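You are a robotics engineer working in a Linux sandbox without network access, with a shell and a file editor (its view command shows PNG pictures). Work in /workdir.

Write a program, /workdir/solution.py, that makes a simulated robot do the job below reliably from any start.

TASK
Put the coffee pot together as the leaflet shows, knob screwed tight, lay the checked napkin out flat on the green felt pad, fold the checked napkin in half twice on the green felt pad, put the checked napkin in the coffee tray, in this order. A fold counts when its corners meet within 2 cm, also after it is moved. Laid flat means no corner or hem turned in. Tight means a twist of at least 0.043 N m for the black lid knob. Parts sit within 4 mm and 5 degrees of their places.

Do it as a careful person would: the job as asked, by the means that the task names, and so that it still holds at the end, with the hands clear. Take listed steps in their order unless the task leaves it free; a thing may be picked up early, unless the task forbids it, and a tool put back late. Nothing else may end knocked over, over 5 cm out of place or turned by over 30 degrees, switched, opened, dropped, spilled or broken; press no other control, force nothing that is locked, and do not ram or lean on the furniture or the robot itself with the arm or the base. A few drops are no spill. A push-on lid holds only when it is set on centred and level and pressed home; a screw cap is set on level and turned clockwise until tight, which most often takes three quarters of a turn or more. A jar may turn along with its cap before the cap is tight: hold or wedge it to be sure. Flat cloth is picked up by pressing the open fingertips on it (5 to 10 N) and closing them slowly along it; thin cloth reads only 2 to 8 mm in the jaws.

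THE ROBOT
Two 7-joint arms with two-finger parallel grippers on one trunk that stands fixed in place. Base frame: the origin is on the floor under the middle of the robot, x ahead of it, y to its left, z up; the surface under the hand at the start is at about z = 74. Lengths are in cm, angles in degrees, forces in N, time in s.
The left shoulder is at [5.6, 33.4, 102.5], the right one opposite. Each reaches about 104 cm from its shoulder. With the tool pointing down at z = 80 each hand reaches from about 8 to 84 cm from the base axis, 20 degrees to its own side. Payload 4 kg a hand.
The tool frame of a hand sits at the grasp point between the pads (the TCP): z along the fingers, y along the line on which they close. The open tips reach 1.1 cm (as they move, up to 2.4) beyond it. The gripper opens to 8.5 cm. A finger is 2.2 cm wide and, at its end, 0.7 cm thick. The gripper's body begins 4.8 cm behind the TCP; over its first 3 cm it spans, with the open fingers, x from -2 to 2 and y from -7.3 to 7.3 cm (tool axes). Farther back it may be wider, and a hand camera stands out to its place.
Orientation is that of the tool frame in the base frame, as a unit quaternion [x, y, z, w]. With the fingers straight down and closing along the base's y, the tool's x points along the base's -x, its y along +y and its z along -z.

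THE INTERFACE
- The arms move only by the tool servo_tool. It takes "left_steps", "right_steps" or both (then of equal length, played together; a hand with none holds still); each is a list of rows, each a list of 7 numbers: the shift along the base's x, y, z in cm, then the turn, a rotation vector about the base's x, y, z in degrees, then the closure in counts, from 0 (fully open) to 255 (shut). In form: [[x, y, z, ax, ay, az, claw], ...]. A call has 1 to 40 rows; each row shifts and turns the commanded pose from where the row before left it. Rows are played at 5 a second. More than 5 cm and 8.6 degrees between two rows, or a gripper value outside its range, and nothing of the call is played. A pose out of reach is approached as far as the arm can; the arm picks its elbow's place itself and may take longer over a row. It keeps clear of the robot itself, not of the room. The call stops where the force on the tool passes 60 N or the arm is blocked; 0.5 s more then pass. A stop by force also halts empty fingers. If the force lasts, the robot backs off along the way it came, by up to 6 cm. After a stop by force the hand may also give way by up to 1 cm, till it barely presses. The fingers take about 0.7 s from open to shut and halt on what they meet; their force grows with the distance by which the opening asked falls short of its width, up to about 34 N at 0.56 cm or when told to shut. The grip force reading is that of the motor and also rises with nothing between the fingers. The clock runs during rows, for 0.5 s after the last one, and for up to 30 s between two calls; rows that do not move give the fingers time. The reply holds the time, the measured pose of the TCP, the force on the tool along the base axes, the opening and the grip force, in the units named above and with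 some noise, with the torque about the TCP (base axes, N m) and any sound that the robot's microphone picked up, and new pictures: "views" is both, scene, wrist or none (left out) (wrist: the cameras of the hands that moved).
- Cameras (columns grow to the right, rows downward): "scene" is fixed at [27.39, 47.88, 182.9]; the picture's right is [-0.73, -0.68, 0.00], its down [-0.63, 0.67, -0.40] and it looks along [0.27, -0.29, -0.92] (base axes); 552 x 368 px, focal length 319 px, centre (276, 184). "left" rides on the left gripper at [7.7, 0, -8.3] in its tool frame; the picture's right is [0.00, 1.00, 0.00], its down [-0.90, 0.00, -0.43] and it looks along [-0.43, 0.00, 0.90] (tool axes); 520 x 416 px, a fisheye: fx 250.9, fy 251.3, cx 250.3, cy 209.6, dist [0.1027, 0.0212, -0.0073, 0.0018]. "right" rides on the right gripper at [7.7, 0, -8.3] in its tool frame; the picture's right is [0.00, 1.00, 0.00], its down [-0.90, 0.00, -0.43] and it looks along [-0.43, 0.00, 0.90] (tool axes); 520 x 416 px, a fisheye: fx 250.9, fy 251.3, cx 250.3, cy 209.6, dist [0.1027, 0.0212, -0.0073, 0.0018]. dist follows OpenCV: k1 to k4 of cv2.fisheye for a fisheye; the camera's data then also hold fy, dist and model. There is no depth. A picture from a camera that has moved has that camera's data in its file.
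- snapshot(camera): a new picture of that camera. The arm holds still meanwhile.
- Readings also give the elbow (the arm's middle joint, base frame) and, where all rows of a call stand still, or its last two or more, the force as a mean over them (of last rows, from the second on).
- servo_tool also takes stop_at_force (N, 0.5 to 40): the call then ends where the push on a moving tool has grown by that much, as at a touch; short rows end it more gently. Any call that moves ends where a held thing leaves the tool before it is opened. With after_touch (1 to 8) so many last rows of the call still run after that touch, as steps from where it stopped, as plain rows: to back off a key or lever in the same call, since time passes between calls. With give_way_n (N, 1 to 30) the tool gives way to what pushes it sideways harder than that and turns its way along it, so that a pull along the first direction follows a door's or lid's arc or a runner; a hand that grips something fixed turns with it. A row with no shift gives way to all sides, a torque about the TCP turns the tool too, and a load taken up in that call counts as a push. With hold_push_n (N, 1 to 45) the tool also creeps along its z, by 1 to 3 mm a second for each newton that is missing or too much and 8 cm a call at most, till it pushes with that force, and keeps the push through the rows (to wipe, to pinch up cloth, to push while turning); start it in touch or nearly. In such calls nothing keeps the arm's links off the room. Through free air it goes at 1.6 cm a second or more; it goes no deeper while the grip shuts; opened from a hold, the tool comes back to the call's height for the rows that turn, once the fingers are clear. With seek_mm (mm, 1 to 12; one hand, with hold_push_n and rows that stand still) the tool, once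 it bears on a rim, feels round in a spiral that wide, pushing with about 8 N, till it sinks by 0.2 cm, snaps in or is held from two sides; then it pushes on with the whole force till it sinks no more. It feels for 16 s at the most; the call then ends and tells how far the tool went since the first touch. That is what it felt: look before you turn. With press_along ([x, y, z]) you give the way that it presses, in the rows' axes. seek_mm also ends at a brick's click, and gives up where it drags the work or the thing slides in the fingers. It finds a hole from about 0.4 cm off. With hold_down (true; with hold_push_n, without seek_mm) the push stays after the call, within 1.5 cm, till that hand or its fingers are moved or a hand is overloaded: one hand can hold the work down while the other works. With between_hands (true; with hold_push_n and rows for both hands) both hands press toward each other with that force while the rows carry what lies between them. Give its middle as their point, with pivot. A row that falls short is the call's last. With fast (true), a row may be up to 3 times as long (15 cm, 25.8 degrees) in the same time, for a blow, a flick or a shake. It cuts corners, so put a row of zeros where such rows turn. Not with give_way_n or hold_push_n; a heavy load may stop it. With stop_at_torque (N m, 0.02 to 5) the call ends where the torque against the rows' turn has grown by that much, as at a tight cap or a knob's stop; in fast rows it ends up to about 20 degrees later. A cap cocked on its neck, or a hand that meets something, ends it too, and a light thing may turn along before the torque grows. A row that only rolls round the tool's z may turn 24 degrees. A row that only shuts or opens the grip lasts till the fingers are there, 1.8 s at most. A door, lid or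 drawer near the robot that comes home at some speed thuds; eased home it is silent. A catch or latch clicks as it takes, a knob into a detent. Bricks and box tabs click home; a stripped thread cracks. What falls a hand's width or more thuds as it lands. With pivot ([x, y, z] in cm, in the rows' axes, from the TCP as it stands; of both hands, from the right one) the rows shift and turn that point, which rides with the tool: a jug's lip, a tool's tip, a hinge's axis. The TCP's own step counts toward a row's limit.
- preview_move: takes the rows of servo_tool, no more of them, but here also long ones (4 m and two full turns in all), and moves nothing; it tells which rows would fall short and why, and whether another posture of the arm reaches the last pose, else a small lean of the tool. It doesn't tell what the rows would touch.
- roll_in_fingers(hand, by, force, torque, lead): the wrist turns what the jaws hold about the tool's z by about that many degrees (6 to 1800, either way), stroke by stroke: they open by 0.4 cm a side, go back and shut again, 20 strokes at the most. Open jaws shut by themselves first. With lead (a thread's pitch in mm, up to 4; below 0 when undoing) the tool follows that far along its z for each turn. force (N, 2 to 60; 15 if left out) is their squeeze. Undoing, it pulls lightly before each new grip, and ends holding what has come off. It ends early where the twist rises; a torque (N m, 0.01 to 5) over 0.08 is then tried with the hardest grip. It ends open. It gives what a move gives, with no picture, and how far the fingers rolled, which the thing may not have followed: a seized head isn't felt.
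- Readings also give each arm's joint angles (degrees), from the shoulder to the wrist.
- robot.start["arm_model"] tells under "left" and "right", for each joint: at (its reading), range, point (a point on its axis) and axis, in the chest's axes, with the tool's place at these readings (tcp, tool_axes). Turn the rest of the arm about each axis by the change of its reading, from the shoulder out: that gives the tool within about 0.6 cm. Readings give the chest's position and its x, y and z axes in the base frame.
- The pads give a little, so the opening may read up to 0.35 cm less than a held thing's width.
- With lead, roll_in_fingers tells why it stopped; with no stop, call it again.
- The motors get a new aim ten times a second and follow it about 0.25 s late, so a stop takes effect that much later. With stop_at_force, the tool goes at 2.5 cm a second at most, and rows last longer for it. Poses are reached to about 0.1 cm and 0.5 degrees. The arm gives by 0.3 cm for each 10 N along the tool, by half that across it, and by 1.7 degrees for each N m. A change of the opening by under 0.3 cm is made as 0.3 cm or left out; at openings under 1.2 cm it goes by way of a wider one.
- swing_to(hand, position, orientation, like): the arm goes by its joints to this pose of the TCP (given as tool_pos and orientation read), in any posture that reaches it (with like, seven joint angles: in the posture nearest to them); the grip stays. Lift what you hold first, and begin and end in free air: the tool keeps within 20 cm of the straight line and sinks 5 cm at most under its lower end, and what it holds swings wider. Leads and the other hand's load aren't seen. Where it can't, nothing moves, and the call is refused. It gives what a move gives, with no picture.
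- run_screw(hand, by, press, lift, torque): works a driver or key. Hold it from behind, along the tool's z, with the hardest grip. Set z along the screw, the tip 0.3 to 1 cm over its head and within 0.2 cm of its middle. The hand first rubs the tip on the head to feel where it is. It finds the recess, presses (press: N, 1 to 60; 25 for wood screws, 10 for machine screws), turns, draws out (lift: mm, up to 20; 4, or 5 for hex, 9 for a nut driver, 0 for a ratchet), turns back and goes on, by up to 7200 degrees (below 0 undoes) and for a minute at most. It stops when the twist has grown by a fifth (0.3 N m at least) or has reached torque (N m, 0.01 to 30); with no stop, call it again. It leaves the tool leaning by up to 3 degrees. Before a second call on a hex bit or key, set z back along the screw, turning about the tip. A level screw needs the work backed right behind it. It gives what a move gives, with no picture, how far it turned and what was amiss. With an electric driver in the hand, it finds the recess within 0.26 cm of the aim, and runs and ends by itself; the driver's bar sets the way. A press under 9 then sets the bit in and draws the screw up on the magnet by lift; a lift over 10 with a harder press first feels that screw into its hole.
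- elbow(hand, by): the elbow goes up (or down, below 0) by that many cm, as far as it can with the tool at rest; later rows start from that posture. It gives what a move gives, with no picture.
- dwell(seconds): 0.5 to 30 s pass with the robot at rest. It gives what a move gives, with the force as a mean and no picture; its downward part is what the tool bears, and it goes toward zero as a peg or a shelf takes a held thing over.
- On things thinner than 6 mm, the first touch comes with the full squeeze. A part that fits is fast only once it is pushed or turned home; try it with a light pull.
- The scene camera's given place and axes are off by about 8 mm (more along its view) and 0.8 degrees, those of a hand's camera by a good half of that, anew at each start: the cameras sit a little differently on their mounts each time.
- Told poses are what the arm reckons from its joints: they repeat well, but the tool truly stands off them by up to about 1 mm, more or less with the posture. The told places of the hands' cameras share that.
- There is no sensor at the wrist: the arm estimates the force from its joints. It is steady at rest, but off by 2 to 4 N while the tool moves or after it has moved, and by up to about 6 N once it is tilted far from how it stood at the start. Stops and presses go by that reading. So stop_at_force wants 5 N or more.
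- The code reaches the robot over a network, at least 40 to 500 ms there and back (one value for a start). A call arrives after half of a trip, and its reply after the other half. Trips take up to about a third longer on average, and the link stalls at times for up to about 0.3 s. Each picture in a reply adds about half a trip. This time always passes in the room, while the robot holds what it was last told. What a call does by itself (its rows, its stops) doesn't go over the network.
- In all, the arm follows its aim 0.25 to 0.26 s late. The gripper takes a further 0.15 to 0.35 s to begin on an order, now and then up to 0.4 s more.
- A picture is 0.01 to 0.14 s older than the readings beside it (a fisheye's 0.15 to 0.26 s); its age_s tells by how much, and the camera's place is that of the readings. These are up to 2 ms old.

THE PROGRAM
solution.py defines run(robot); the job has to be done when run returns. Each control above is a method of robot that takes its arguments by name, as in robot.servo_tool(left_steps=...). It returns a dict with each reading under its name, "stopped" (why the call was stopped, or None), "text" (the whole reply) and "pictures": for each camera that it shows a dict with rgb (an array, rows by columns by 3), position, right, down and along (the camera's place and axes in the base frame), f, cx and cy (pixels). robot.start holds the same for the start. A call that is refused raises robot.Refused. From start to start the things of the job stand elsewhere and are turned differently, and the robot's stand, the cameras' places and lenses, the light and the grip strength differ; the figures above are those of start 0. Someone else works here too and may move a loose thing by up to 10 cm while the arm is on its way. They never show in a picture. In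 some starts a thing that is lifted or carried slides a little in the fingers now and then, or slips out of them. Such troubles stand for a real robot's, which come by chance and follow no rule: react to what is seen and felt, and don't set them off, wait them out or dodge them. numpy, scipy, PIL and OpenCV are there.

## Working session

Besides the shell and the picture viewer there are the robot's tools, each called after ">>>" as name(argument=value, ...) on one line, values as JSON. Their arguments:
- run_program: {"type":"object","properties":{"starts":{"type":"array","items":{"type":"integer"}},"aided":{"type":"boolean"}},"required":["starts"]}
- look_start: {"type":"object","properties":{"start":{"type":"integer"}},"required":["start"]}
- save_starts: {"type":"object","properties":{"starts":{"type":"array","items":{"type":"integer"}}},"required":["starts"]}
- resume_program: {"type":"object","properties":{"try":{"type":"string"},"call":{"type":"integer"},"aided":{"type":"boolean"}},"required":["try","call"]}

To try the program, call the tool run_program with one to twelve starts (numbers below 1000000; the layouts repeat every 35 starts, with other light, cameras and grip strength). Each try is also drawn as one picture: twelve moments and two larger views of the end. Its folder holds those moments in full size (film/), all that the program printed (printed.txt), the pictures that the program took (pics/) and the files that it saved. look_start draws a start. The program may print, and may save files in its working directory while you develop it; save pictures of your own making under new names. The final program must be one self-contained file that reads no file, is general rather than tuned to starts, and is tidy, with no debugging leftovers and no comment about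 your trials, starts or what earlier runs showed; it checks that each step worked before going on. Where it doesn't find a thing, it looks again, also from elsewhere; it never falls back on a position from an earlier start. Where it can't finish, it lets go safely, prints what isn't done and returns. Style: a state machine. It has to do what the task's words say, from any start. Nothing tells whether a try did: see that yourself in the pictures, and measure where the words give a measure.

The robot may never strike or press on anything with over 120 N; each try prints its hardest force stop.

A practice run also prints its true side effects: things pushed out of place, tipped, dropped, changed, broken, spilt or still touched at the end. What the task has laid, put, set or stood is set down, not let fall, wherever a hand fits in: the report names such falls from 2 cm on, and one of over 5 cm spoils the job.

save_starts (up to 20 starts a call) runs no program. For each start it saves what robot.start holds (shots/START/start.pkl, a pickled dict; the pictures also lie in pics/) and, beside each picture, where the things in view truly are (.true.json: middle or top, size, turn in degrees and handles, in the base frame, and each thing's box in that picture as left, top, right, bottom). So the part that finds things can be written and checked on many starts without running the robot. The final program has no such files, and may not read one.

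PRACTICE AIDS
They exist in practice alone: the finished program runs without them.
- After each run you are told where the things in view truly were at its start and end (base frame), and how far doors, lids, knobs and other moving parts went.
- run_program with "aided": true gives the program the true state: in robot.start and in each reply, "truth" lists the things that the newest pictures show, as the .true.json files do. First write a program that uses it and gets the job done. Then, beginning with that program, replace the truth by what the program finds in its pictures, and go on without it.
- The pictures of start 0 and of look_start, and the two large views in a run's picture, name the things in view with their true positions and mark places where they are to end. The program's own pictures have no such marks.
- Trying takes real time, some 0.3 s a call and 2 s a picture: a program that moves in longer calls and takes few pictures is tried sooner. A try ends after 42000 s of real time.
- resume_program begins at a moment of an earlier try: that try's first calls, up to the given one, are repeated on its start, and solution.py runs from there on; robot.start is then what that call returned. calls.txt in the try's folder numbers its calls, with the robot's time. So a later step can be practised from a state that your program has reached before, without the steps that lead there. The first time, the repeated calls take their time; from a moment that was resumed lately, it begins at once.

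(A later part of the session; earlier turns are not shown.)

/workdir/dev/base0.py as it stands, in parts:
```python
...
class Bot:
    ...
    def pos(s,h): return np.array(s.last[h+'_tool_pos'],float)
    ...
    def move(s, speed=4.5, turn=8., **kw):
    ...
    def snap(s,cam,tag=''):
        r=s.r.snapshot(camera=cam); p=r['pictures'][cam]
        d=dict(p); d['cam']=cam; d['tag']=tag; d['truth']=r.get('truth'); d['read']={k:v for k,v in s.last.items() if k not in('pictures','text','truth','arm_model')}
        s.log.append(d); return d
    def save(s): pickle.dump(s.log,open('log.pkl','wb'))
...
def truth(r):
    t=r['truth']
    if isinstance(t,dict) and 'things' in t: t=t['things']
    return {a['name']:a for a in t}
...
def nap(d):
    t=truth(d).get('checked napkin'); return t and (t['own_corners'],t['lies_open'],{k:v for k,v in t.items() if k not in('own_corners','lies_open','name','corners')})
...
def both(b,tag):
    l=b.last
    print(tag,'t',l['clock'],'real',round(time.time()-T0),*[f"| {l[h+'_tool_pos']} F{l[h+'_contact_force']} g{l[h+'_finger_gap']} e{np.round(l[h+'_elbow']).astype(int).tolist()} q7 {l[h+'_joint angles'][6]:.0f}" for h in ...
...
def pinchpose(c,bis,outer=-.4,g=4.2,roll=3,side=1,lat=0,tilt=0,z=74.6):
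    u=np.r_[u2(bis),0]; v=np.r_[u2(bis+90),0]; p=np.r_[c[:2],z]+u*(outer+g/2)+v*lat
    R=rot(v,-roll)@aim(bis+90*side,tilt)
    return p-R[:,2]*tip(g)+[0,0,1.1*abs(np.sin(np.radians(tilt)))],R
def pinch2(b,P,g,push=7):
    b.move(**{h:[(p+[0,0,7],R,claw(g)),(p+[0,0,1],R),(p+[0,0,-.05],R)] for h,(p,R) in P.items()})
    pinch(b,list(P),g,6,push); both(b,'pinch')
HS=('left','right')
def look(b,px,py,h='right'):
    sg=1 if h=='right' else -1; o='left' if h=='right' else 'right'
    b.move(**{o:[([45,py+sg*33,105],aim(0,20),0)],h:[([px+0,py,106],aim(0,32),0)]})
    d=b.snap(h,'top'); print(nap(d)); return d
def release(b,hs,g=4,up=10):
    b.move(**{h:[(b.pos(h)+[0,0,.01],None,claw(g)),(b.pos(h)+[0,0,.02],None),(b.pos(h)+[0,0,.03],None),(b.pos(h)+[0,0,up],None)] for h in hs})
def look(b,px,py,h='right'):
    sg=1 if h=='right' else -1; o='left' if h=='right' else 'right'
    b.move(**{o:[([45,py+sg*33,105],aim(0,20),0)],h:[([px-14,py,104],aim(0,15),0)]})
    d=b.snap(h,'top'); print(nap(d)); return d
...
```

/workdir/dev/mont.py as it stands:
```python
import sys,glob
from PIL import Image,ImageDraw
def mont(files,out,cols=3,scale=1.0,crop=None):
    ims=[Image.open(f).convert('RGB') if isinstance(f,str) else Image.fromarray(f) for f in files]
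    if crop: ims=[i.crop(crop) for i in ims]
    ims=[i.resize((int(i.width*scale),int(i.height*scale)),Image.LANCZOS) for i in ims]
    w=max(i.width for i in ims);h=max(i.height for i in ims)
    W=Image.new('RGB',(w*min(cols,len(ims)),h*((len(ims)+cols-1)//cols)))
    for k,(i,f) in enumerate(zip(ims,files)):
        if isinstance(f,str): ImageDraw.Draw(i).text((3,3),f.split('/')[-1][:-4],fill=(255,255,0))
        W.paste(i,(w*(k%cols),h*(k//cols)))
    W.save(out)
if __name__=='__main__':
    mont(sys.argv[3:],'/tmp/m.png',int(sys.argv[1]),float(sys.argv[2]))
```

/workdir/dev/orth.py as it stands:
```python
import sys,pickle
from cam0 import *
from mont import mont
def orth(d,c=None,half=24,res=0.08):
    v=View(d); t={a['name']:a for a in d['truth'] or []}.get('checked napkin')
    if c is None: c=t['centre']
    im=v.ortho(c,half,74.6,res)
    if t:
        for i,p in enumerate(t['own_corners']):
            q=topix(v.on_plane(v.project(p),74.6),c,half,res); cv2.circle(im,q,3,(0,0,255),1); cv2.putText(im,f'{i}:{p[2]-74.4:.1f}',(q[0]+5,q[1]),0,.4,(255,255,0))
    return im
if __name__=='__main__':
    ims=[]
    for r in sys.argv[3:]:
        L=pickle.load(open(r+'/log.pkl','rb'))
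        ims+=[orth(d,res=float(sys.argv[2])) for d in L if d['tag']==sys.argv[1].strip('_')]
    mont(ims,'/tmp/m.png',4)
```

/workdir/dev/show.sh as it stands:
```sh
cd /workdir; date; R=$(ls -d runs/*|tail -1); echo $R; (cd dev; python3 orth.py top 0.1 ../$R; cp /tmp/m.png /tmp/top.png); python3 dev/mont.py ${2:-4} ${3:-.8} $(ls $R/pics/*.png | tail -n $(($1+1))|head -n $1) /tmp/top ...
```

>>> resume_program(try="011_start6", call=33, aided=true)

```text
start 6: the program ran to its end; ended at 139 s after 15 calls; force stops 0; side effects: none; picture: runs/013_start6/film.png
truly, at the start (base frame, cm): blue enamel pot middle [65.7, 30.9, 80.0], turned -23.0 degrees; filter chamber middle [64.2, 56.2, 78.0], turned -9.0 degrees; coffee tamper middle [59.9, 45.7, 76.7], turned 90.0 degrees; water sieve middle [45.4, 42.1, 74.9], turned -94.0 degrees; enamel lid middle [45.1, 28.4, 75.5], turned -84.0 degrees; black lid knob middle [46.5, 54.9, 75.1], turned 83.0 degrees; checked napkin middle [48.2, -25.6, 76.1], its own corners [[44.6, -15.5, 74.1], [42.4, -24.4, 76.1], [49.9, -27.5, 78.4], [50.7, -18.9, 75.2]], 19% lying open; green felt pad top [58.0, 5.3, 74.4], turned -90.0 degrees; coffee tray top [82.0, -27.7, 74.5], turned -59.0 degrees
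truly, at the end (base frame, cm): blue enamel pot middle [65.7, 30.9, 80.0], turned -23.0 degrees; filter chamber middle [64.2, 56.2, 78.0], turned -9.0 degrees; coffee tamper middle [59.9, 45.7, 76.7], turned 90.0 degrees; water sieve middle [45.4, 42.1, 74.9], turned -94.0 degrees; enamel lid middle [45.1, 28.4, 75.5], turned -84.0 degrees; black lid knob middle [46.5, 54.9, 75.1], turned 83.0 degrees; checked napkin middle [70.6, 2.8, 74.7], its own corners [[77.5, -11.9, 76.1], [78.6, 14.7, 74.7], [76.6, 18.4, 74.5], [76.6, -12.0, 74.5]], 46% lying open; green felt pad top [58.0, 5.3, 74.4], turned -90.0 degrees; coffee tray top [82.0, -27.7, 74.5], turned -59.0 degrees
pinch t 122.1 real 35 | [45.42, 16.54, 76.87] F[-0.5, -2.9, 7.4] g0.19 e[32, 27, 135] q7 -30 | [46.63, -11.23, 76.94] F[-1.8, 0.9, 6.6] g0.19 e[29, -18, 134] q7 69
([[46.7, -11.9, 75.8], [45.2, 16.4, 75.7], [73.9, 19.4, 74.5], [74.9, -10.6, 74.5]], 0.93, {'centre': [59.5, 3.6, 74.6], 'top_z': 76.8})
over t 126.2 real 53 | [71.96, 18.13, 78.17] F[0.8, -0.5, 0.1] g0.19 e[44, 28, 120] q7 -16 | [71.4, -9.75, 78.24] F[-0.9, 2.0, -0.4] g0.19 e[42, -19, 120] q7 75
([[71.5, -10.4, 77.1], [71.8, 18.1, 77.0], [75.5, 19.7, 74.5], [74.5, -10.6, 74.5]], 0.45, {'centre': [68.5, 4.8, 74.9], 'top_z': 77.7})
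([[71.6, -9.4, 76.4], [77.1, 16.5, 76.8], [76.2, 19.6, 74.5], [74.5, -10.3, 74.5]], 0.45, {'centre': [68.9, 5.0, 74.8], 'top_z': 77.9})
([[77.5, -11.9, 76.1], [78.6, 14.7, 74.7], [76.6, 18.4, 74.5], [76.6, -12.0, 74.5]], 0.46, {'centre': [70.6, 2.8, 74.7], 'top_z': 76.5})
```

```bash
bash /workdir/dev/show.sh 6
```

```text
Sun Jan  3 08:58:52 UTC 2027
runs/013_start6
41 126.6 sna|42 129.1 ser|43 129.3 sna|44 129.5 sna|45 133.7 ser|46 135.5 ser|47 138.5 ser|48 138.7 sna|
```

View /tmp/m.png

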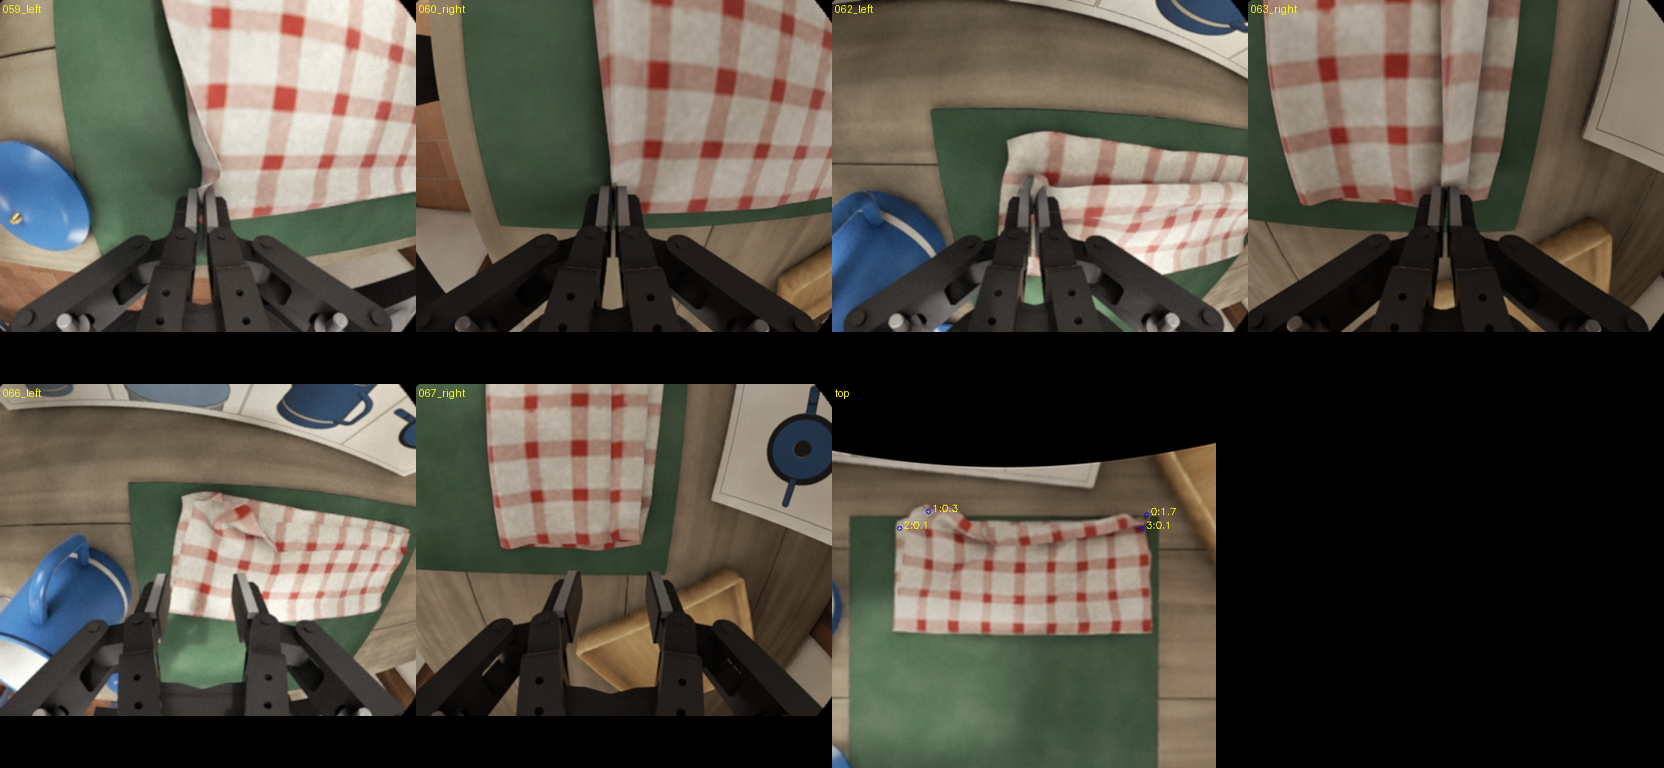

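```bash
cd /workdir; cat > dev/e9.py <<'E'
def run(robot):
    b=Bot(robot); px,py=58,5.3
    C=np.array([[44.6,-13],[43.7,18.6],[74.8,19.9],[75.7,-11.2]])
    b.move(right=(b.pos('right')+[-10,0,8],None))
    g=5
    pinch2(b,{'left':pinchpose((C[1]+C[2])/2,2,-g/2,g,0,side=-1,lat=-1.7),'right':pinchpose((C[0]+C[3])/2,2,-g/2,g,0,side=1,lat=1.7)},g)
    print(nap(b.snap('left'))); b.snap('right')
    b.move(**{h:[(b.pos(h)+[3,0,16],None),(b.pos(h)+[6,0,16],None)] for h in HS},speed=3); both(b,'up')
    print(nap(b.snap('left')))
    b.move(**{h:[(b.pos(h)+[-19,0,-15],None)] for h in HS},speed=2.5); both(b,'laid')
    release(b,HS,up=8)
    d=look(b,px,py)
    C=np.array(truth(d)['checked napkin']['own_corners'])[:,:2]
    m=np.array([C[:,0].mean()-7.3,3.6])
    pinch2(b,{'right':pinchpose(m,92,-3,6,0,side=-1,z=74.8)},6)
    print(nap(b.snap('right')))
    b.move(right=[(b.pos('right')+[0,8,17],None)],speed=3); both(b,'up')
    print(nap(b.snap('left')))
    b.move(right=[(b.pos('right')+[0,-19,-16],None)],speed=2.5); both(b,'laid')
    release(b,['right'],up=8)
    d=look(b,px,py)
    b.save()
E
cat dev/base0.py dev/e9.py > solution.py
```

```text
(no output)
```

>>> resume_program(try="011_start6", call=33, aided=true)

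```text
start 6: the program ran to its end; ended at 152 s after 20 calls; force stops 0; side effects: none; picture: runs/014_start6/film.png
truly, at the start (base frame, cm): blue enamel pot middle [65.7, 30.9, 80.0], turned -23.0 degrees; filter chamber middle [64.2, 56.2, 78.0], turned -9.0 degrees; coffee tamper middle [59.9, 45.7, 76.7], turned 90.0 degrees; water sieve middle [45.4, 42.1, 74.9], turned -94.0 degrees; enamel lid middle [45.1, 28.4, 75.5], turned -84.0 degrees; black lid knob middle [46.5, 54.9, 75.1], turned 83.0 degrees; checked napkin middle [48.2, -25.6, 76.1], its own corners [[44.6, -15.5, 74.1], [42.4, -24.4, 76.1], [49.9, -27.5, 78.4], [50.7, -18.9, 75.2]], 19% lying open; green felt pad top [58.0, 5.3, 74.4], turned -90.0 degrees; coffee tray top [82.0, -27.7, 74.5], turned -59.0 degrees
truly, at the end (base frame, cm): blue enamel pot middle [65.7, 30.9, 80.0], turned -23.0 degrees; filter chamber middle [64.2, 56.2, 78.0], turned -9.0 degrees; coffee tamper middle [59.9, 45.7, 76.7], turned 90.0 degrees; water sieve middle [45.4, 42.1, 74.9], turned -94.0 degrees; enamel lid middle [45.1, 28.4, 75.5], turned -84.0 degrees; black lid knob middle [46.5, 54.9, 75.1], turned 83.0 degrees; checked napkin middle [53.1, -1.5, 75.0], its own corners [[60.0, 7.2, 74.6], [59.0, 6.2, 75.1], [59.5, 5.6, 75.8], [58.4, 5.1, 74.4]], 26% lying open; green felt pad top [58.0, 5.3, 74.4], turned -90.0 degrees; coffee tray top [82.0, -27.7, 74.5], turned -59.0 degrees
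pinch t 117.7 real 19 | [59.32, 17.52, 76.9] F[-2.5, 0.8, 6.9] g0.19 e[39, 30, 128] q7 57 | [60.27, -10.25, 76.99] F[-1.6, -0.1, 7.0] g0.19 e[37, -19, 127] q7 73
([[46.7, -12.9, 75.4], [46.3, 17.4, 75.4], [72.3, 19.8, 74.5], [73.7, -10.7, 74.5]], 0.87, {'centre': [59.8, 3.5, 74.7], 'top_z': 76.1})
up t 121.1 real 34 | [65.31, 17.59, 92.58] F[-1.2, 0.4, -1.6] g0.19 e[37, 30, 130] q7 64 | [66.04, -10.36, 92.43] F[-1.8, -1.0, -0.7] g0.19 e[37, -21, 128] q7 73
([[63.9, -12.0, 76.0], [64.9, 18.0, 76.6], [65.4, 18.9, 76.6], [65.1, -11.0, 76.5]], 0.1, {'centre': [65.5, 3.5, 83.1], 'top_z': 91.7})
laid t 124.0 real 45 | [46.26, 17.65, 77.57] F[0.4, 0.9, 0.4] g0.19 e[33, 29, 135] q7 48 | [47.04, -10.36, 77.5] F[-1.3, -0.7, 0.7] g0.19 e[30, -18, 134] q7 68
([[60.8, -12.4, 74.5], [59.1, 18.0, 75.6], [59.6, 19.1, 75.1], [60.7, -11.0, 74.6]], 0.51, {'centre': [53.3, 3.6, 74.6], 'top_z': 76.1})
pinch t 141.6 real 96 | [44.98, 38.28, 105.01] F[-0.1, 1.5, -1.0] g8.53 e[5, 33, 145] q7 14 | [52.97, 3.76, 77.02] F[-0.4, -1.4, 6.9] g0.31 e[29, -7, 126] q7 -21
([[60.6, -10.2, 74.5], [59.2, 16.4, 75.3], [59.7, 16.4, 74.9], [60.2, -8.1, 74.6]], 0.41, {'centre': [53.4, 3.8, 74.8], 'top_z': 77.5})
up t 143.9 real 110 | [44.99, 38.28, 105.01] F[-0.1, 1.5, -0.9] g8.53 e[5, 33, 145] q7 14 | [52.78, 11.67, 93.51] F[0.3, -2.5, 0.0] g0.28 e[28, -7, 127] q7 -33
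([[59.9, 11.6, 76.5], [59.0, 12.2, 77.4], [59.6, 12.5, 78.6], [58.5, 10.8, 78.2]], 0.09, {'centre': [53.2, 11.6, 84.9], 'top_z': 93.6})
laid t 146.7 real 124 | [44.99, 38.28, 105.01] F[-0.3, 1.3, -1.1] g8.53 e[5, 33, 145] q7 14 | [52.79, -7.34, 77.54] F[-1.1, 0.1, 0.4] g0.28 e[31, -13, 130] q7 -10
([[60.0, 7.2, 74.6], [59.0, 6.2, 75.1], [59.5, 5.6, 75.8], [58.4, 5.1, 74.4]], 0.26, {'centre': [53.1, -1.5, 75.0], 'top_z': 76.7})
```

```bash
cd /workdir; bash dev/show.sh 6; python3 dev/mont.py 4 .8 $(ls runs/014*/pics/*png | tail -7)
```

```text
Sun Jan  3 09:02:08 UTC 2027
runs/014_start6
46 141.6 ser|47 141.8 sna|48 143.9 ser|49 144.0 sna|50 146.7 ser|51 149.1 ser|52 151.7 ser|53 151.8 sna|
```

View /tmp/m.png

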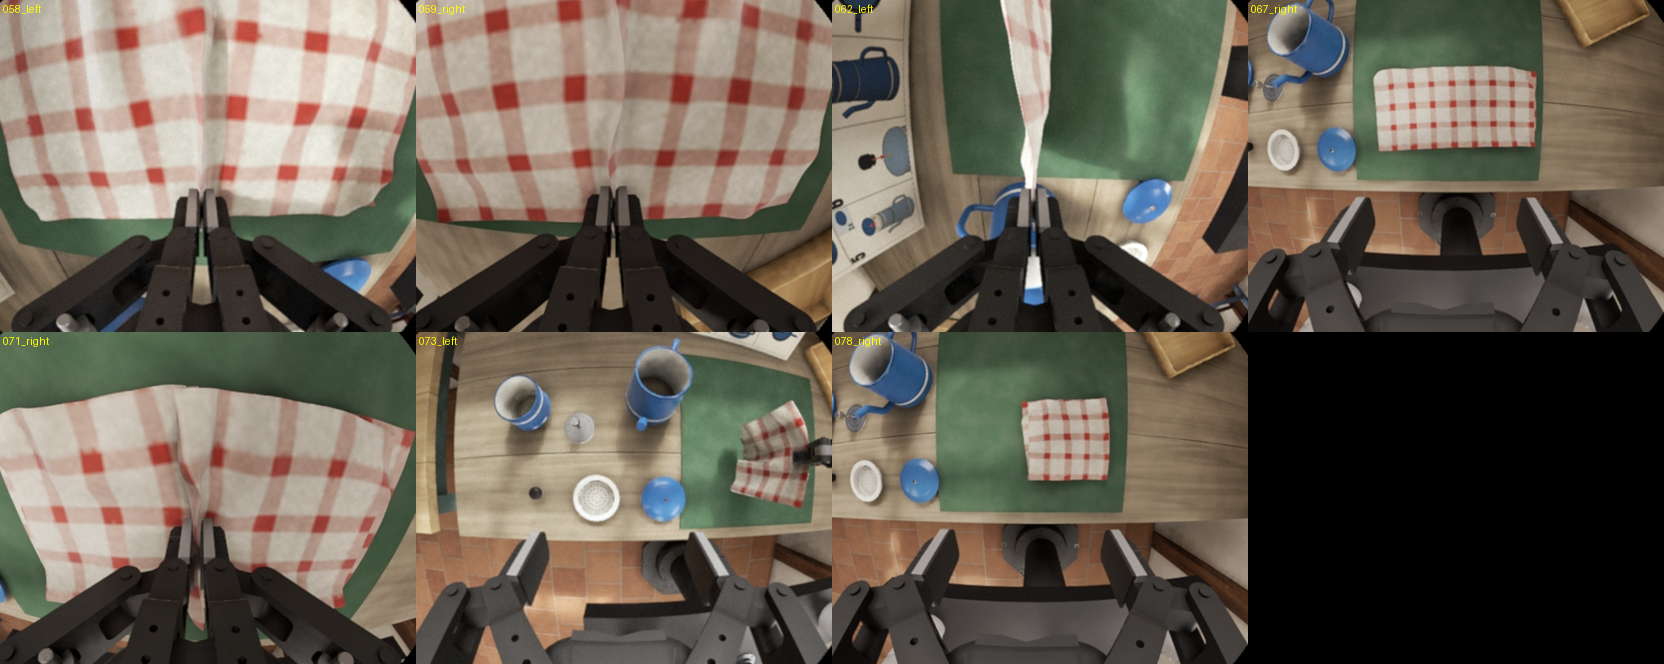

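```bash
cd /workdir; ls; ls dev runs; cat dev/base0.py
```

```text
dev
pics
runs
shots
solution.py
start0
dev:
base0.py
cam0.py
e1.py
e2.py
e3.py
e4.py
e5.py
e6.py
e7.py
e8.py
e9.py
kin.py
mont.py
orth.py
show.sh

runs:
002_start0
003_start0
004_start0
005_start0
006_start0
007_start0
008_start3
008_start6
008_start9
009_start6
010_start6
011_start6
012_start6
013_start6
014_start6
import numpy as np, cv2, time, pickle, json
from scipy.spatial.transform import Rotation as Rot, Slerp

DOWN = np.diag([-1.0, 1.0, -1.0])
def rot(axis, deg):
    a=np.asarray(axis,float); return Rot.from_rotvec(a/np.linalg.norm(a)*np.radians(deg)).as_matrix()
def down(yaw=0., pitch=0., roll=0.):
    return rot([0,0,1],yaw)@rot([0,1,0],-pitch)@rot([1,0,0],roll)@DOWN
class Bot:
    def __init__(s, robot):
        s.r=robot; s.n=0
        if "left_tool_pos" not in robot.start: robot.start=robot.dwell(seconds=.5)
        s.last=robot.start
        s.claw={h:(0 if robot.start[h+'_finger_gap']>8.3 else 255 if robot.start[h+'_grip_force']>5 else int(np.clip(255*(1-robot.start[h+'_finger_gap']/8.5),0,255))) for h in('left','right')}
        s.log=[]
    def pos(s,h): return np.array(s.last[h+'_tool_pos'],float)
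    def R(s,h): return Rot.from_quat(s.last[h+'_orientation']).as_matrix()
    def F(s,h): return np.array(s.last[h+'_contact_force'])
    def gap(s,h): return s.last[h+'_finger_gap']
    def servo(s,**k):
        s.last=s.r.servo_tool(**k)
        if s.last['stopped']: print('  stopped:',s.last['stopped'])
        return s.last
    def move(s, speed=4.5, turn=8., **kw):
        goals={h:kw.pop(h) for h in('left','right') if h in kw}
        goals={h:(g if isinstance(g,list) else [g]) for h,g in goals.items()}
        rows={h:[] for h in goals}
        cur={h:(s.pos(h),s.R(h),s.claw[h]) for h in goals}
        for i in range(len(next(iter(goals.values())))):
            d={};n=1
            for h,g in goals.items():
                g=tuple(g[i])+(None,None)
                p=cur[h][0] if g[0] is None else np.array(g[0],float); R=cur[h][1] if g[1] is None else g[1]; c=cur[h][2] if g[2] is None else g[2]
                dp=p-cur[h][0]; dr=np.degrees(Rot.from_matrix(R@cur[h][1].T).as_rotvec())
                n=max(n,int(np.ceil(np.linalg.norm(dp)/speed)),int(np.ceil(np.linalg.norm(dr)/turn)))
                d[h]=(dp,dr,cur[h][2],c); cur[h]=(p,R,c)
            for h,(dp,dr,c0,c1) in d.items():
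                rows[h]+=[[*map(float,dp/n),*map(float,dr/n),float(c0+(c1-c0)*(k+1)/n)] for k in range(n)]
        N=len(next(iter(rows.values())))
        for a in range(0,N,40):
            s.servo(**{h+'_steps':r[a:a+40] for h,r in rows.items()},**kw)
            for h in rows: s.claw[h]=rows[h][a:a+40][-1][6]
            if s.last['stopped']: break
        return s.last
    def grip(s,h,c,n=1,**kw):
        c0=s.claw[h]; s.claw[h]=c
        return s.servo(**{h+'_steps':[[0,0,0,0,0,0,float(c0+(c-c0)*(k+1)/n)] for k in range(n)]},**kw)
    def snap(s,cam,tag=''):
        r=s.r.snapshot(camera=cam); p=r['pictures'][cam]
        d=dict(p); d['cam']=cam; d['tag']=tag; d['truth']=r.get('truth'); d['read']={k:v for k,v in s.last.items() if k not in('pictures','text','truth','arm_model')}
        s.log.append(d); return d
    def save(s): pickle.dump(s.log,open('log.pkl','wb'))
    def show(s,h,tag=''):
        l=s.last; print(tag,'t',l['clock'],l[h+'_tool_pos'],'F',l[h+'_contact_force'],'T',l[h+'_torque'],'gap',l[h+'_finger_gap'],l[h+'_grip_force'],'q',l[h+'_joint angles'])
def truth(r):
    t=r['truth']
    if isinstance(t,dict) and 'things' in t: t=t['things']
    return {a['name']:a for a in t}
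def aim(az=0.,tilt=0.,roll=0.):
    return rot([0,0,1],az)@rot([0,1,0],-tilt)@np.diag([1.,-1,-1])@rot([0,0,1],roll)
def home(b):
    for h,sg in(('left',1),('right',-1)):
        b.last=b.r.swing_to(hand=h,position=[52,30*sg,108],orientation=list(map(float,Rot.from_matrix(aim(0,20)).as_quat())),like=[0,10,0,90,0,60,0]); b.show(h,'home')
def nap(d):
    t=truth(d).get('checked napkin'); return t and (t['own_corners'],t['lies_open'],{k:v for k,v in t.items() if k not in('own_corners','lies_open','name','corners')})
def claw(g): return float(np.clip(255*(1-g/8.53),0,255))
def tip(g): return 2.4-5.715+np.sqrt(5.715**2-(g/2-.62)**2)
def u2(deg): return np.array([np.cos(np.radians(deg)),np.sin(np.radians(deg))])
def pinch(b,hs,g,n=8,push=7):
    c=claw(g)
    b.servo(**{h+'_steps':[[0,0,0,0,0,0,c]]*1+[[0,0,-.001,0,0,0,c+(255-c)*k/n] for k in range(1,n+1)] for h in hs},hold_push_n=push)
    for h in hs: b.claw[h]=255
T0=time.time()
def both(b,tag):
    l=b.last
    print(tag,'t',l['clock'],'real',round(time.time()-T0),*[f"| {l[h+'_tool_pos']} F{l[h+'_contact_force']} g{l[h+'_finger_gap']} e{np.round(l[h+'_elbow']).astype(int).tolist()} q7 {l[h+'_joint angles'][6]:.0f}" for h in('left','right')])
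def cornerpinch(b,h,c,bis,outer,g,roll=0,push=7,n=6,side=1,pics=True,lat=0,tilt=0):
    """closing along direction bis (inward); outer finger's face `outer` cm inside the tip"""
    u=np.r_[u2(bis),0]; v=np.r_[u2(bis+90),0]; p=np.r_[c[:2],74.6]+u*(outer+g/2)+v*lat
    R=rot(v,-roll)@aim(bis+90*side,tilt)
    p=p-R[:,2]*tip(g)+[0,0,1.1*abs(np.sin(np.radians(tilt)))]
    b.move(**{h:[(p+[0,0,6],R,claw(g)),(p+[0,0,1],R),(p+[0,0,-.05],R)]}); b.show(h,'down')
    if pics: b.snap(h)
    pinch(b,[h],g,n,push); b.show(h,'pinch')
    if pics: print(nap(b.snap(h))[0])
def pinchpose(c,bis,outer=-.4,g=4.2,roll=3,side=1,lat=0,tilt=0,z=74.6):
    u=np.r_[u2(bis),0]; v=np.r_[u2(bis+90),0]; p=np.r_[c[:2],z]+u*(outer+g/2)+v*lat
    R=rot(v,-roll)@aim(bis+90*side,tilt)
    return p-R[:,2]*tip(g)+[0,0,1.1*abs(np.sin(np.radians(tilt)))],R
def pinch2(b,P,g,push=7):
    b.move(**{h:[(p+[0,0,7],R,claw(g)),(p+[0,0,1],R),(p+[0,0,-.05],R)] for h,(p,R) in P.items()})
    pinch(b,list(P),g,6,push); both(b,'pinch')
HS=('left','right')
def look(b,px,py,h='right'):
    sg=1 if h=='right' else -1; o='left' if h=='right' else 'right'
    b.move(**{o:[([45,py+sg*33,105],aim(0,20),0)],h:[([px+0,py,106],aim(0,32),0)]})
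    d=b.snap(h,'top'); print(nap(d)); return d
def release(b,hs,g=4,up=10):
    b.move(**{h:[(b.pos(h)+[0,0,.01],None,claw(g)),(b.pos(h)+[0,0,.02],None),(b.pos(h)+[0,0,.03],None),(b.pos(h)+[0,0,up],None)] for h in hs})
def look(b,px,py,h='right'):
    sg=1 if h=='right' else -1; o='left' if h=='right' else 'right'
    b.move(**{o:[([45,py+sg*33,105],aim(0,20),0)],h:[([px-14,py,104],aim(0,15),0)]})
    d=b.snap(h,'top'); print(nap(d)); return d
def stroke(b,S,z,d0=7,d1=-1.5):
    W={}
    for h,(c,bis,side) in S.items():
        u=np.r_[u2(bis),0]; R=aim(bis+90*side); p=np.r_[c[:2],z]+u*d0; q=np.r_[c[:2],z]+u*d1
        W[h]=[(p+[0,0,5],R,255),(p+[0,0,1],R)]+[(p+(q-p)*k/6,R) for k in range(7)]+[(q+[0,0,5],R)]
    b.move(**W)
```

```bash
cd /workdir; cat dev/cam0.py dev/kin.py dev/orth.py dev/mont.py dev/show.sh; cat dev/e9.py
```

```text
import numpy as np, cv2
class View:
    def __init__(s,p):
        s.rgb=p['rgb']; s.o=np.array(p['position'],float)
        A=np.c_[p['right'],p['down'],p['along']]; u,_,v=np.linalg.svd(A); s.R=u@v
        s.f=np.array([p['f'],p.get('fy',p['f'])]); s.c=np.array([p['cx'],p['cy']])-0.5
        s.k=np.array(p['dist']) if p.get('model')=='fisheye' else None
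    def _d(s,t):
        t2=t*t;k=s.k; return t*(1+t2*(k[0]+t2*(k[1]+t2*(k[2]+t2*k[3]))))
    def project(s,P):
        q=(np.asarray(P,float)-s.o)@s.R
        if s.k is None: return q[...,:2]/q[...,2:]*s.f+s.c
        r=np.hypot(q[...,0],q[...,1])+1e-9
        return q[...,:2]*(s._d(np.arctan2(r,q[...,2]))/r)[...,None]*s.f+s.c
    def rays(s,px):
        u=(np.asarray(px,float)-s.c)/s.f; r=np.linalg.norm(u,axis=-1)+1e-9
        if s.k is None: t=np.arctan(r)
        else: g=np.linspace(0,1.5,1500); t=np.interp(r,s._d(g),g)
        return np.concatenate([u*(np.sin(t)/r)[...,None],np.cos(t)[...,None]],-1)@s.R.T
    def on_plane(s,px,z):
        d=s.rays(px); return s.o+d*((z-s.o[2])/d[...,2])[...,None]
    def ortho(s,c,half,z,res=0.1):
        n=int(2*half/res); g=half-(np.arange(n)+.5)*res
        X,Y=np.meshgrid(c[0]+g,c[1]+g,indexing='ij')
        px=s.project(np.stack([X,Y,np.full_like(X,z)],-1)).astype(np.float32)
        return cv2.remap(s.rgb,px[...,0],px[...,1],cv2.INTER_CUBIC)
def topix(P,c,half,res): return (int(round((c[1]+half-P[1])/res-.5)),int(round((c[0]+half-P[0])/res-.5)))
import numpy as np,pickle
from scipy.spatial.transform import Rotation as Rot
from scipy.optimize import least_squares
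from base0 import rot
S=pickle.load(open('/workdir/shots/0/start.pkl','rb'))
M=S['arm_model'];CH=np.array(S['chest position'])
def fk(h,q):
    m=M[h];R=np.eye(3);t=np.zeros(3);pts=[]
    for i in range(7):
        p=np.array(m['point'][i]);r=rot(m['axis'][i],q[i]-m['at'][i])
        pts.append(R@p+t+CH)
        t=t+R@(p-r@p);R=R@r
    return R@np.array(m['tcp'])+t+CH,R@np.array(m['tool_axes']).T,np.array(pts)
def ik(h,p,R,q0=None):
    m=M[h];rg=np.array(m['range'])
    best=None
    sh=np.array(m['point'][0]);az=np.degrees(np.arctan2(p[1]-sh[1],p[0]-sh[0]))*m['axis'][0][2]
    for s in ([q0] if q0 is not None else [[az,40,0,80,a,b,c] for a,b in((0,60),(60,60),(-60,60),(0,-40)) for c in (-100,0,100)]):
        def f(q):
            P,Q,_=fk(h,q);return np.r_[P-p,np.degrees(Rot.from_matrix(Q@R.T).as_rotvec())*.5,q[2]*.002]
        r=least_squares(f,s,bounds=(rg[:,0],rg[:,1]),max_nfev=60)
        if best is None or r.cost<best.cost-1e-4:best=r
    return best.x,np.linalg.norm(best.fun[:6])
def frame(z,x):
    z=np.array(z,float);z/=np.linalg.norm(z);x=np.array(x,float);x-=z*(x@z);x/=np.linalg.norm(x);return np.c_[x,np.cross(z,x),z]
if __name__=='__main__':
    np.set_printoptions(precision=1,suppress=True)
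    print(fk('left',[-72.1, 81.6, -91.1, 80.0, 81.9, 93.3, 171.9]))
    for h,p,z,x in [('right',[50,-13,76],[0,0,-1],[1,0,0]),('right',[58,15,120],[0,0,-1],[1,0,0]),('right',[58,15,125],[0,0,-1],[0,-1,0]),
      ('right',[90,-28,76],[0,0,-1],[1,0,0]),('right',[85,-15,90],[0,0,-1],[1,0,0]),('right',[97,-20,78],[.5,0,-1],[1,0,0]),('right',[73,30,76],[0,0,-1],[1,0,0]),
      ('left',[73,-20,76],[0,0,-1],[1,0,0]),('left',[75,64,100],[0,0,-1],[1,0,0]),('left',[74,36,110],[0,0,-1],[1,0,0]),('left',[50,10,85],[0,-1,0],[0,0,1]),('left',[50,10,85],[1,-1,0],[0,0,1]),('left',[50,10,95],[1,-1,0],[0,0,1]),
      ('right',[68,41,96],[.5,.5,-.5],[0,0,1]),('left',[30,20,80],[0,0,-1],[1,0,0]),('left',[40,20,76],[1,0,-1],[1,0,0]),('left',[75,20,76],[-1,0,-1],[-1,0,0]),('left',[75,20,76],[0,-1,-1],[0,-1,0]),('right',[75,0,76],[0,1,-1],[0,1,0]),]:
        q,e=ik(h,np.array(p,float),frame(z,x));print(h,p,z,x,q,round(e,2))
import sys,pickle
from cam0 import *
from mont import mont
def orth(d,c=None,half=24,res=0.08):
    v=View(d); t={a['name']:a for a in d['truth'] or []}.get('checked napkin')
    if c is None: c=t['centre']
    im=v.ortho(c,half,74.6,res)
    if t:
        for i,p in enumerate(t['own_corners']):
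            q=topix(v.on_plane(v.project(p),74.6),c,half,res); cv2.circle(im,q,3,(0,0,255),1); cv2.putText(im,f'{i}:{p[2]-74.4:.1f}',(q[0]+5,q[1]),0,.4,(255,255,0))
    return im
if __name__=='__main__':
    ims=[]
    for r in sys.argv[3:]:
        L=pickle.load(open(r+'/log.pkl','rb'))
        ims+=[orth(d,res=float(sys.argv[2])) for d in L if d['tag']==sys.argv[1].strip('_')]
    mont(ims,'/tmp/m.png',4)
import sys,glob
from PIL import Image,ImageDraw
def mont(files,out,cols=3,scale=1.0,crop=None):
    ims=[Image.open(f).convert('RGB') if isinstance(f,str) else Image.fromarray(f) for f in files]
    if crop: ims=[i.crop(crop) for i in ims]
    ims=[i.resize((int(i.width*scale),int(i.height*scale)),Image.LANCZOS) for i in ims]
    w=max(i.width for i in ims);h=max(i.height for i in ims)
    W=Image.new('RGB',(w*min(cols,len(ims)),h*((len(ims)+cols-1)//cols)))
    for k,(i,f) in enumerate(zip(ims,files)):
        if isinstance(f,str): ImageDraw.Draw(i).text((3,3),f.split('/')[-1][:-4],fill=(255,255,0))
        W.paste(i,(w*(k%cols),h*(k//cols)))
    W.save(out)
if __name__=='__main__':
    mont(sys.argv[3:],'/tmp/m.png',int(sys.argv[1]),float(sys.argv[2]))
cd /workdir; date; R=$(ls -d runs/*|tail -1); echo $R; (cd dev; python3 orth.py top 0.1 ../$R; cp /tmp/m.png /tmp/top.png); python3 dev/mont.py ${2:-4} ${3:-.8} $(ls $R/pics/*.png | tail -n $(($1+1))|head -n $1) /tmp/top.png; tail -n 8 $R/calls.txt|cut -d' ' -f1,2,4|cut -c1-12|tr '\n' '|'
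def run(robot):
    b=Bot(robot); px,py=58,5.3
    C=np.array([[44.6,-13],[43.7,18.6],[74.8,19.9],[75.7,-11.2]])
    b.move(right=(b.pos('right')+[-10,0,8],None))
    g=5
    pinch2(b,{'left':pinchpose((C[1]+C[2])/2,2,-g/2,g,0,side=-1,lat=-1.7),'right':pinchpose((C[0]+C[3])/2,2,-g/2,g,0,side=1,lat=1.7)},g)
    print(nap(b.snap('left'))); b.snap('right')
    b.move(**{h:[(b.pos(h)+[3,0,16],None),(b.pos(h)+[6,0,16],None)] for h in HS},speed=3); both(b,'up')
    print(nap(b.snap('left')))
    b.move(**{h:[(b.pos(h)+[-19,0,-15],None)] for h in HS},speed=2.5); both(b,'laid')
    release(b,HS,up=8)
    d=look(b,px,py)
    C=np.array(truth(d)['checked napkin']['own_corners'])[:,:2]
    m=np.array([C[:,0].mean()-7.3,3.6])
    pinch2(b,{'right':pinchpose(m,92,-3,6,0,side=-1,z=74.8)},6)
    print(nap(b.snap('right')))
    b.move(right=[(b.pos('right')+[0,8,17],None)],speed=3); both(b,'up')
    print(nap(b.snap('left')))
    b.move(right=[(b.pos('right')+[0,-19,-16],None)],speed=2.5); both(b,'laid')
    release(b,['right'],up=8)
    d=look(b,px,py)
    b.save()
```

```bash
cd /workdir; ls runs/002_start0/pics; python3 dev/mont.py 4 0.9 $(ls runs/002_start0/pics/*.png | tail -n 12); cat shots/0/pics/*scene*.true.json | head -c 5000
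```

```text
000_left.json
000_left.png
000_right.json
000_right.png
000_scene.json
000_scene.png
002_right.json
002_right.png
003_right.json
003_right.png
005_right.json
005_right.png
008_left.json
008_left.png
010_left.json
010_left.png
013_left.json
013_left.png
015_left.json
015_left.png
018_left.json
018_left.png
020_left.json
020_left.png
023_left.json
023_left.png
025_left.json
025_left.png
028_left.json
028_left.png
030_left.json
030_left.png
033_left.json
033_left.png
035_left.json
035_left.png
037_left.json
037_left.png
040_left.json
040_left.png
063_right.json
063_right.png
{"time_s": 0.0, "things": [{"name": "blue enamel pot", "centre": [68.5, 41.0, 80.0], "size": [19.3, 11.0, 12.0], "yaw": 4.0, "tilt": 0, "foot_top_z": [74.0, 86.0], "box": [174, 198, 215, 238]}, {"name": "filter chamber", "centre": [67.9, 66.3, 78.0], "size": [9.2, 9.2, 8.0], "yaw": -10.0, "tilt": 0, "foot_top_z": [74.0, 82.0], "box": [118, 261, 156, 293]}, {"name": "coffee tamper", "centre": [57.4, 54.8, 76.7], "size": [6.6, 6.6, 5.5], "yaw": -101.0, "tilt": 0, "foot_top_z": [74.0, 79.5], "box": [180, 265, 200, 285]}, {"name": "water sieve", "centre": [46.2, 59.4, 74.9], "size": [9.2, 9.2, 1.9], "yaw": 87.0, "tilt": 0, "foot_top_z": [74.0, 75.9], "box": [186, 295, 216, 326]}, {"name": "enamel lid", "centre": [40.1, 39.5, 75.5], "size": [9.2, 9.0, 3.1], "yaw": -43.0, "tilt": 0, "foot_top_z": [74.0, 77.1], "box": [246, 263, 274, 292]}, {"name": "black lid knob", "centre": [46.9, 68.3, 75.1], "size": [2.6, 2.6, 2.3], "yaw": 116.0, "tilt": 0, "foot_top_z": [74.0, 76.3], "box": [173, 327, 183, 336]}, {"name": "checked napkin", "centre": [49.2, -12.9, 75.8], "corners": [[43.4, -4.0, 75.5], [40.6, -12.7, 74.6], [53.6, -23.2, 74.2], [56.3, -9.0, 74.6]], "top_z": 81.5, "own_corners": [[43.3, -4.1, 74.1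], [40.6, -12.7, 74.6], [50.3, -15.0, 79.6], [51.6, -5.1, 74.1]], "lies_open": 0.2, "box": [318, 135, 356, 185]}, {"name": "green felt pad", "top": [58.0, 15.3, 74.4], "size": [38.5, 39.0], "yaw": -90.0}, {"name": "coffee tray", "top": [84.9, -15.4, 74.5], "size": [21.3, 19.8], "yaw": -112.0}]}
```

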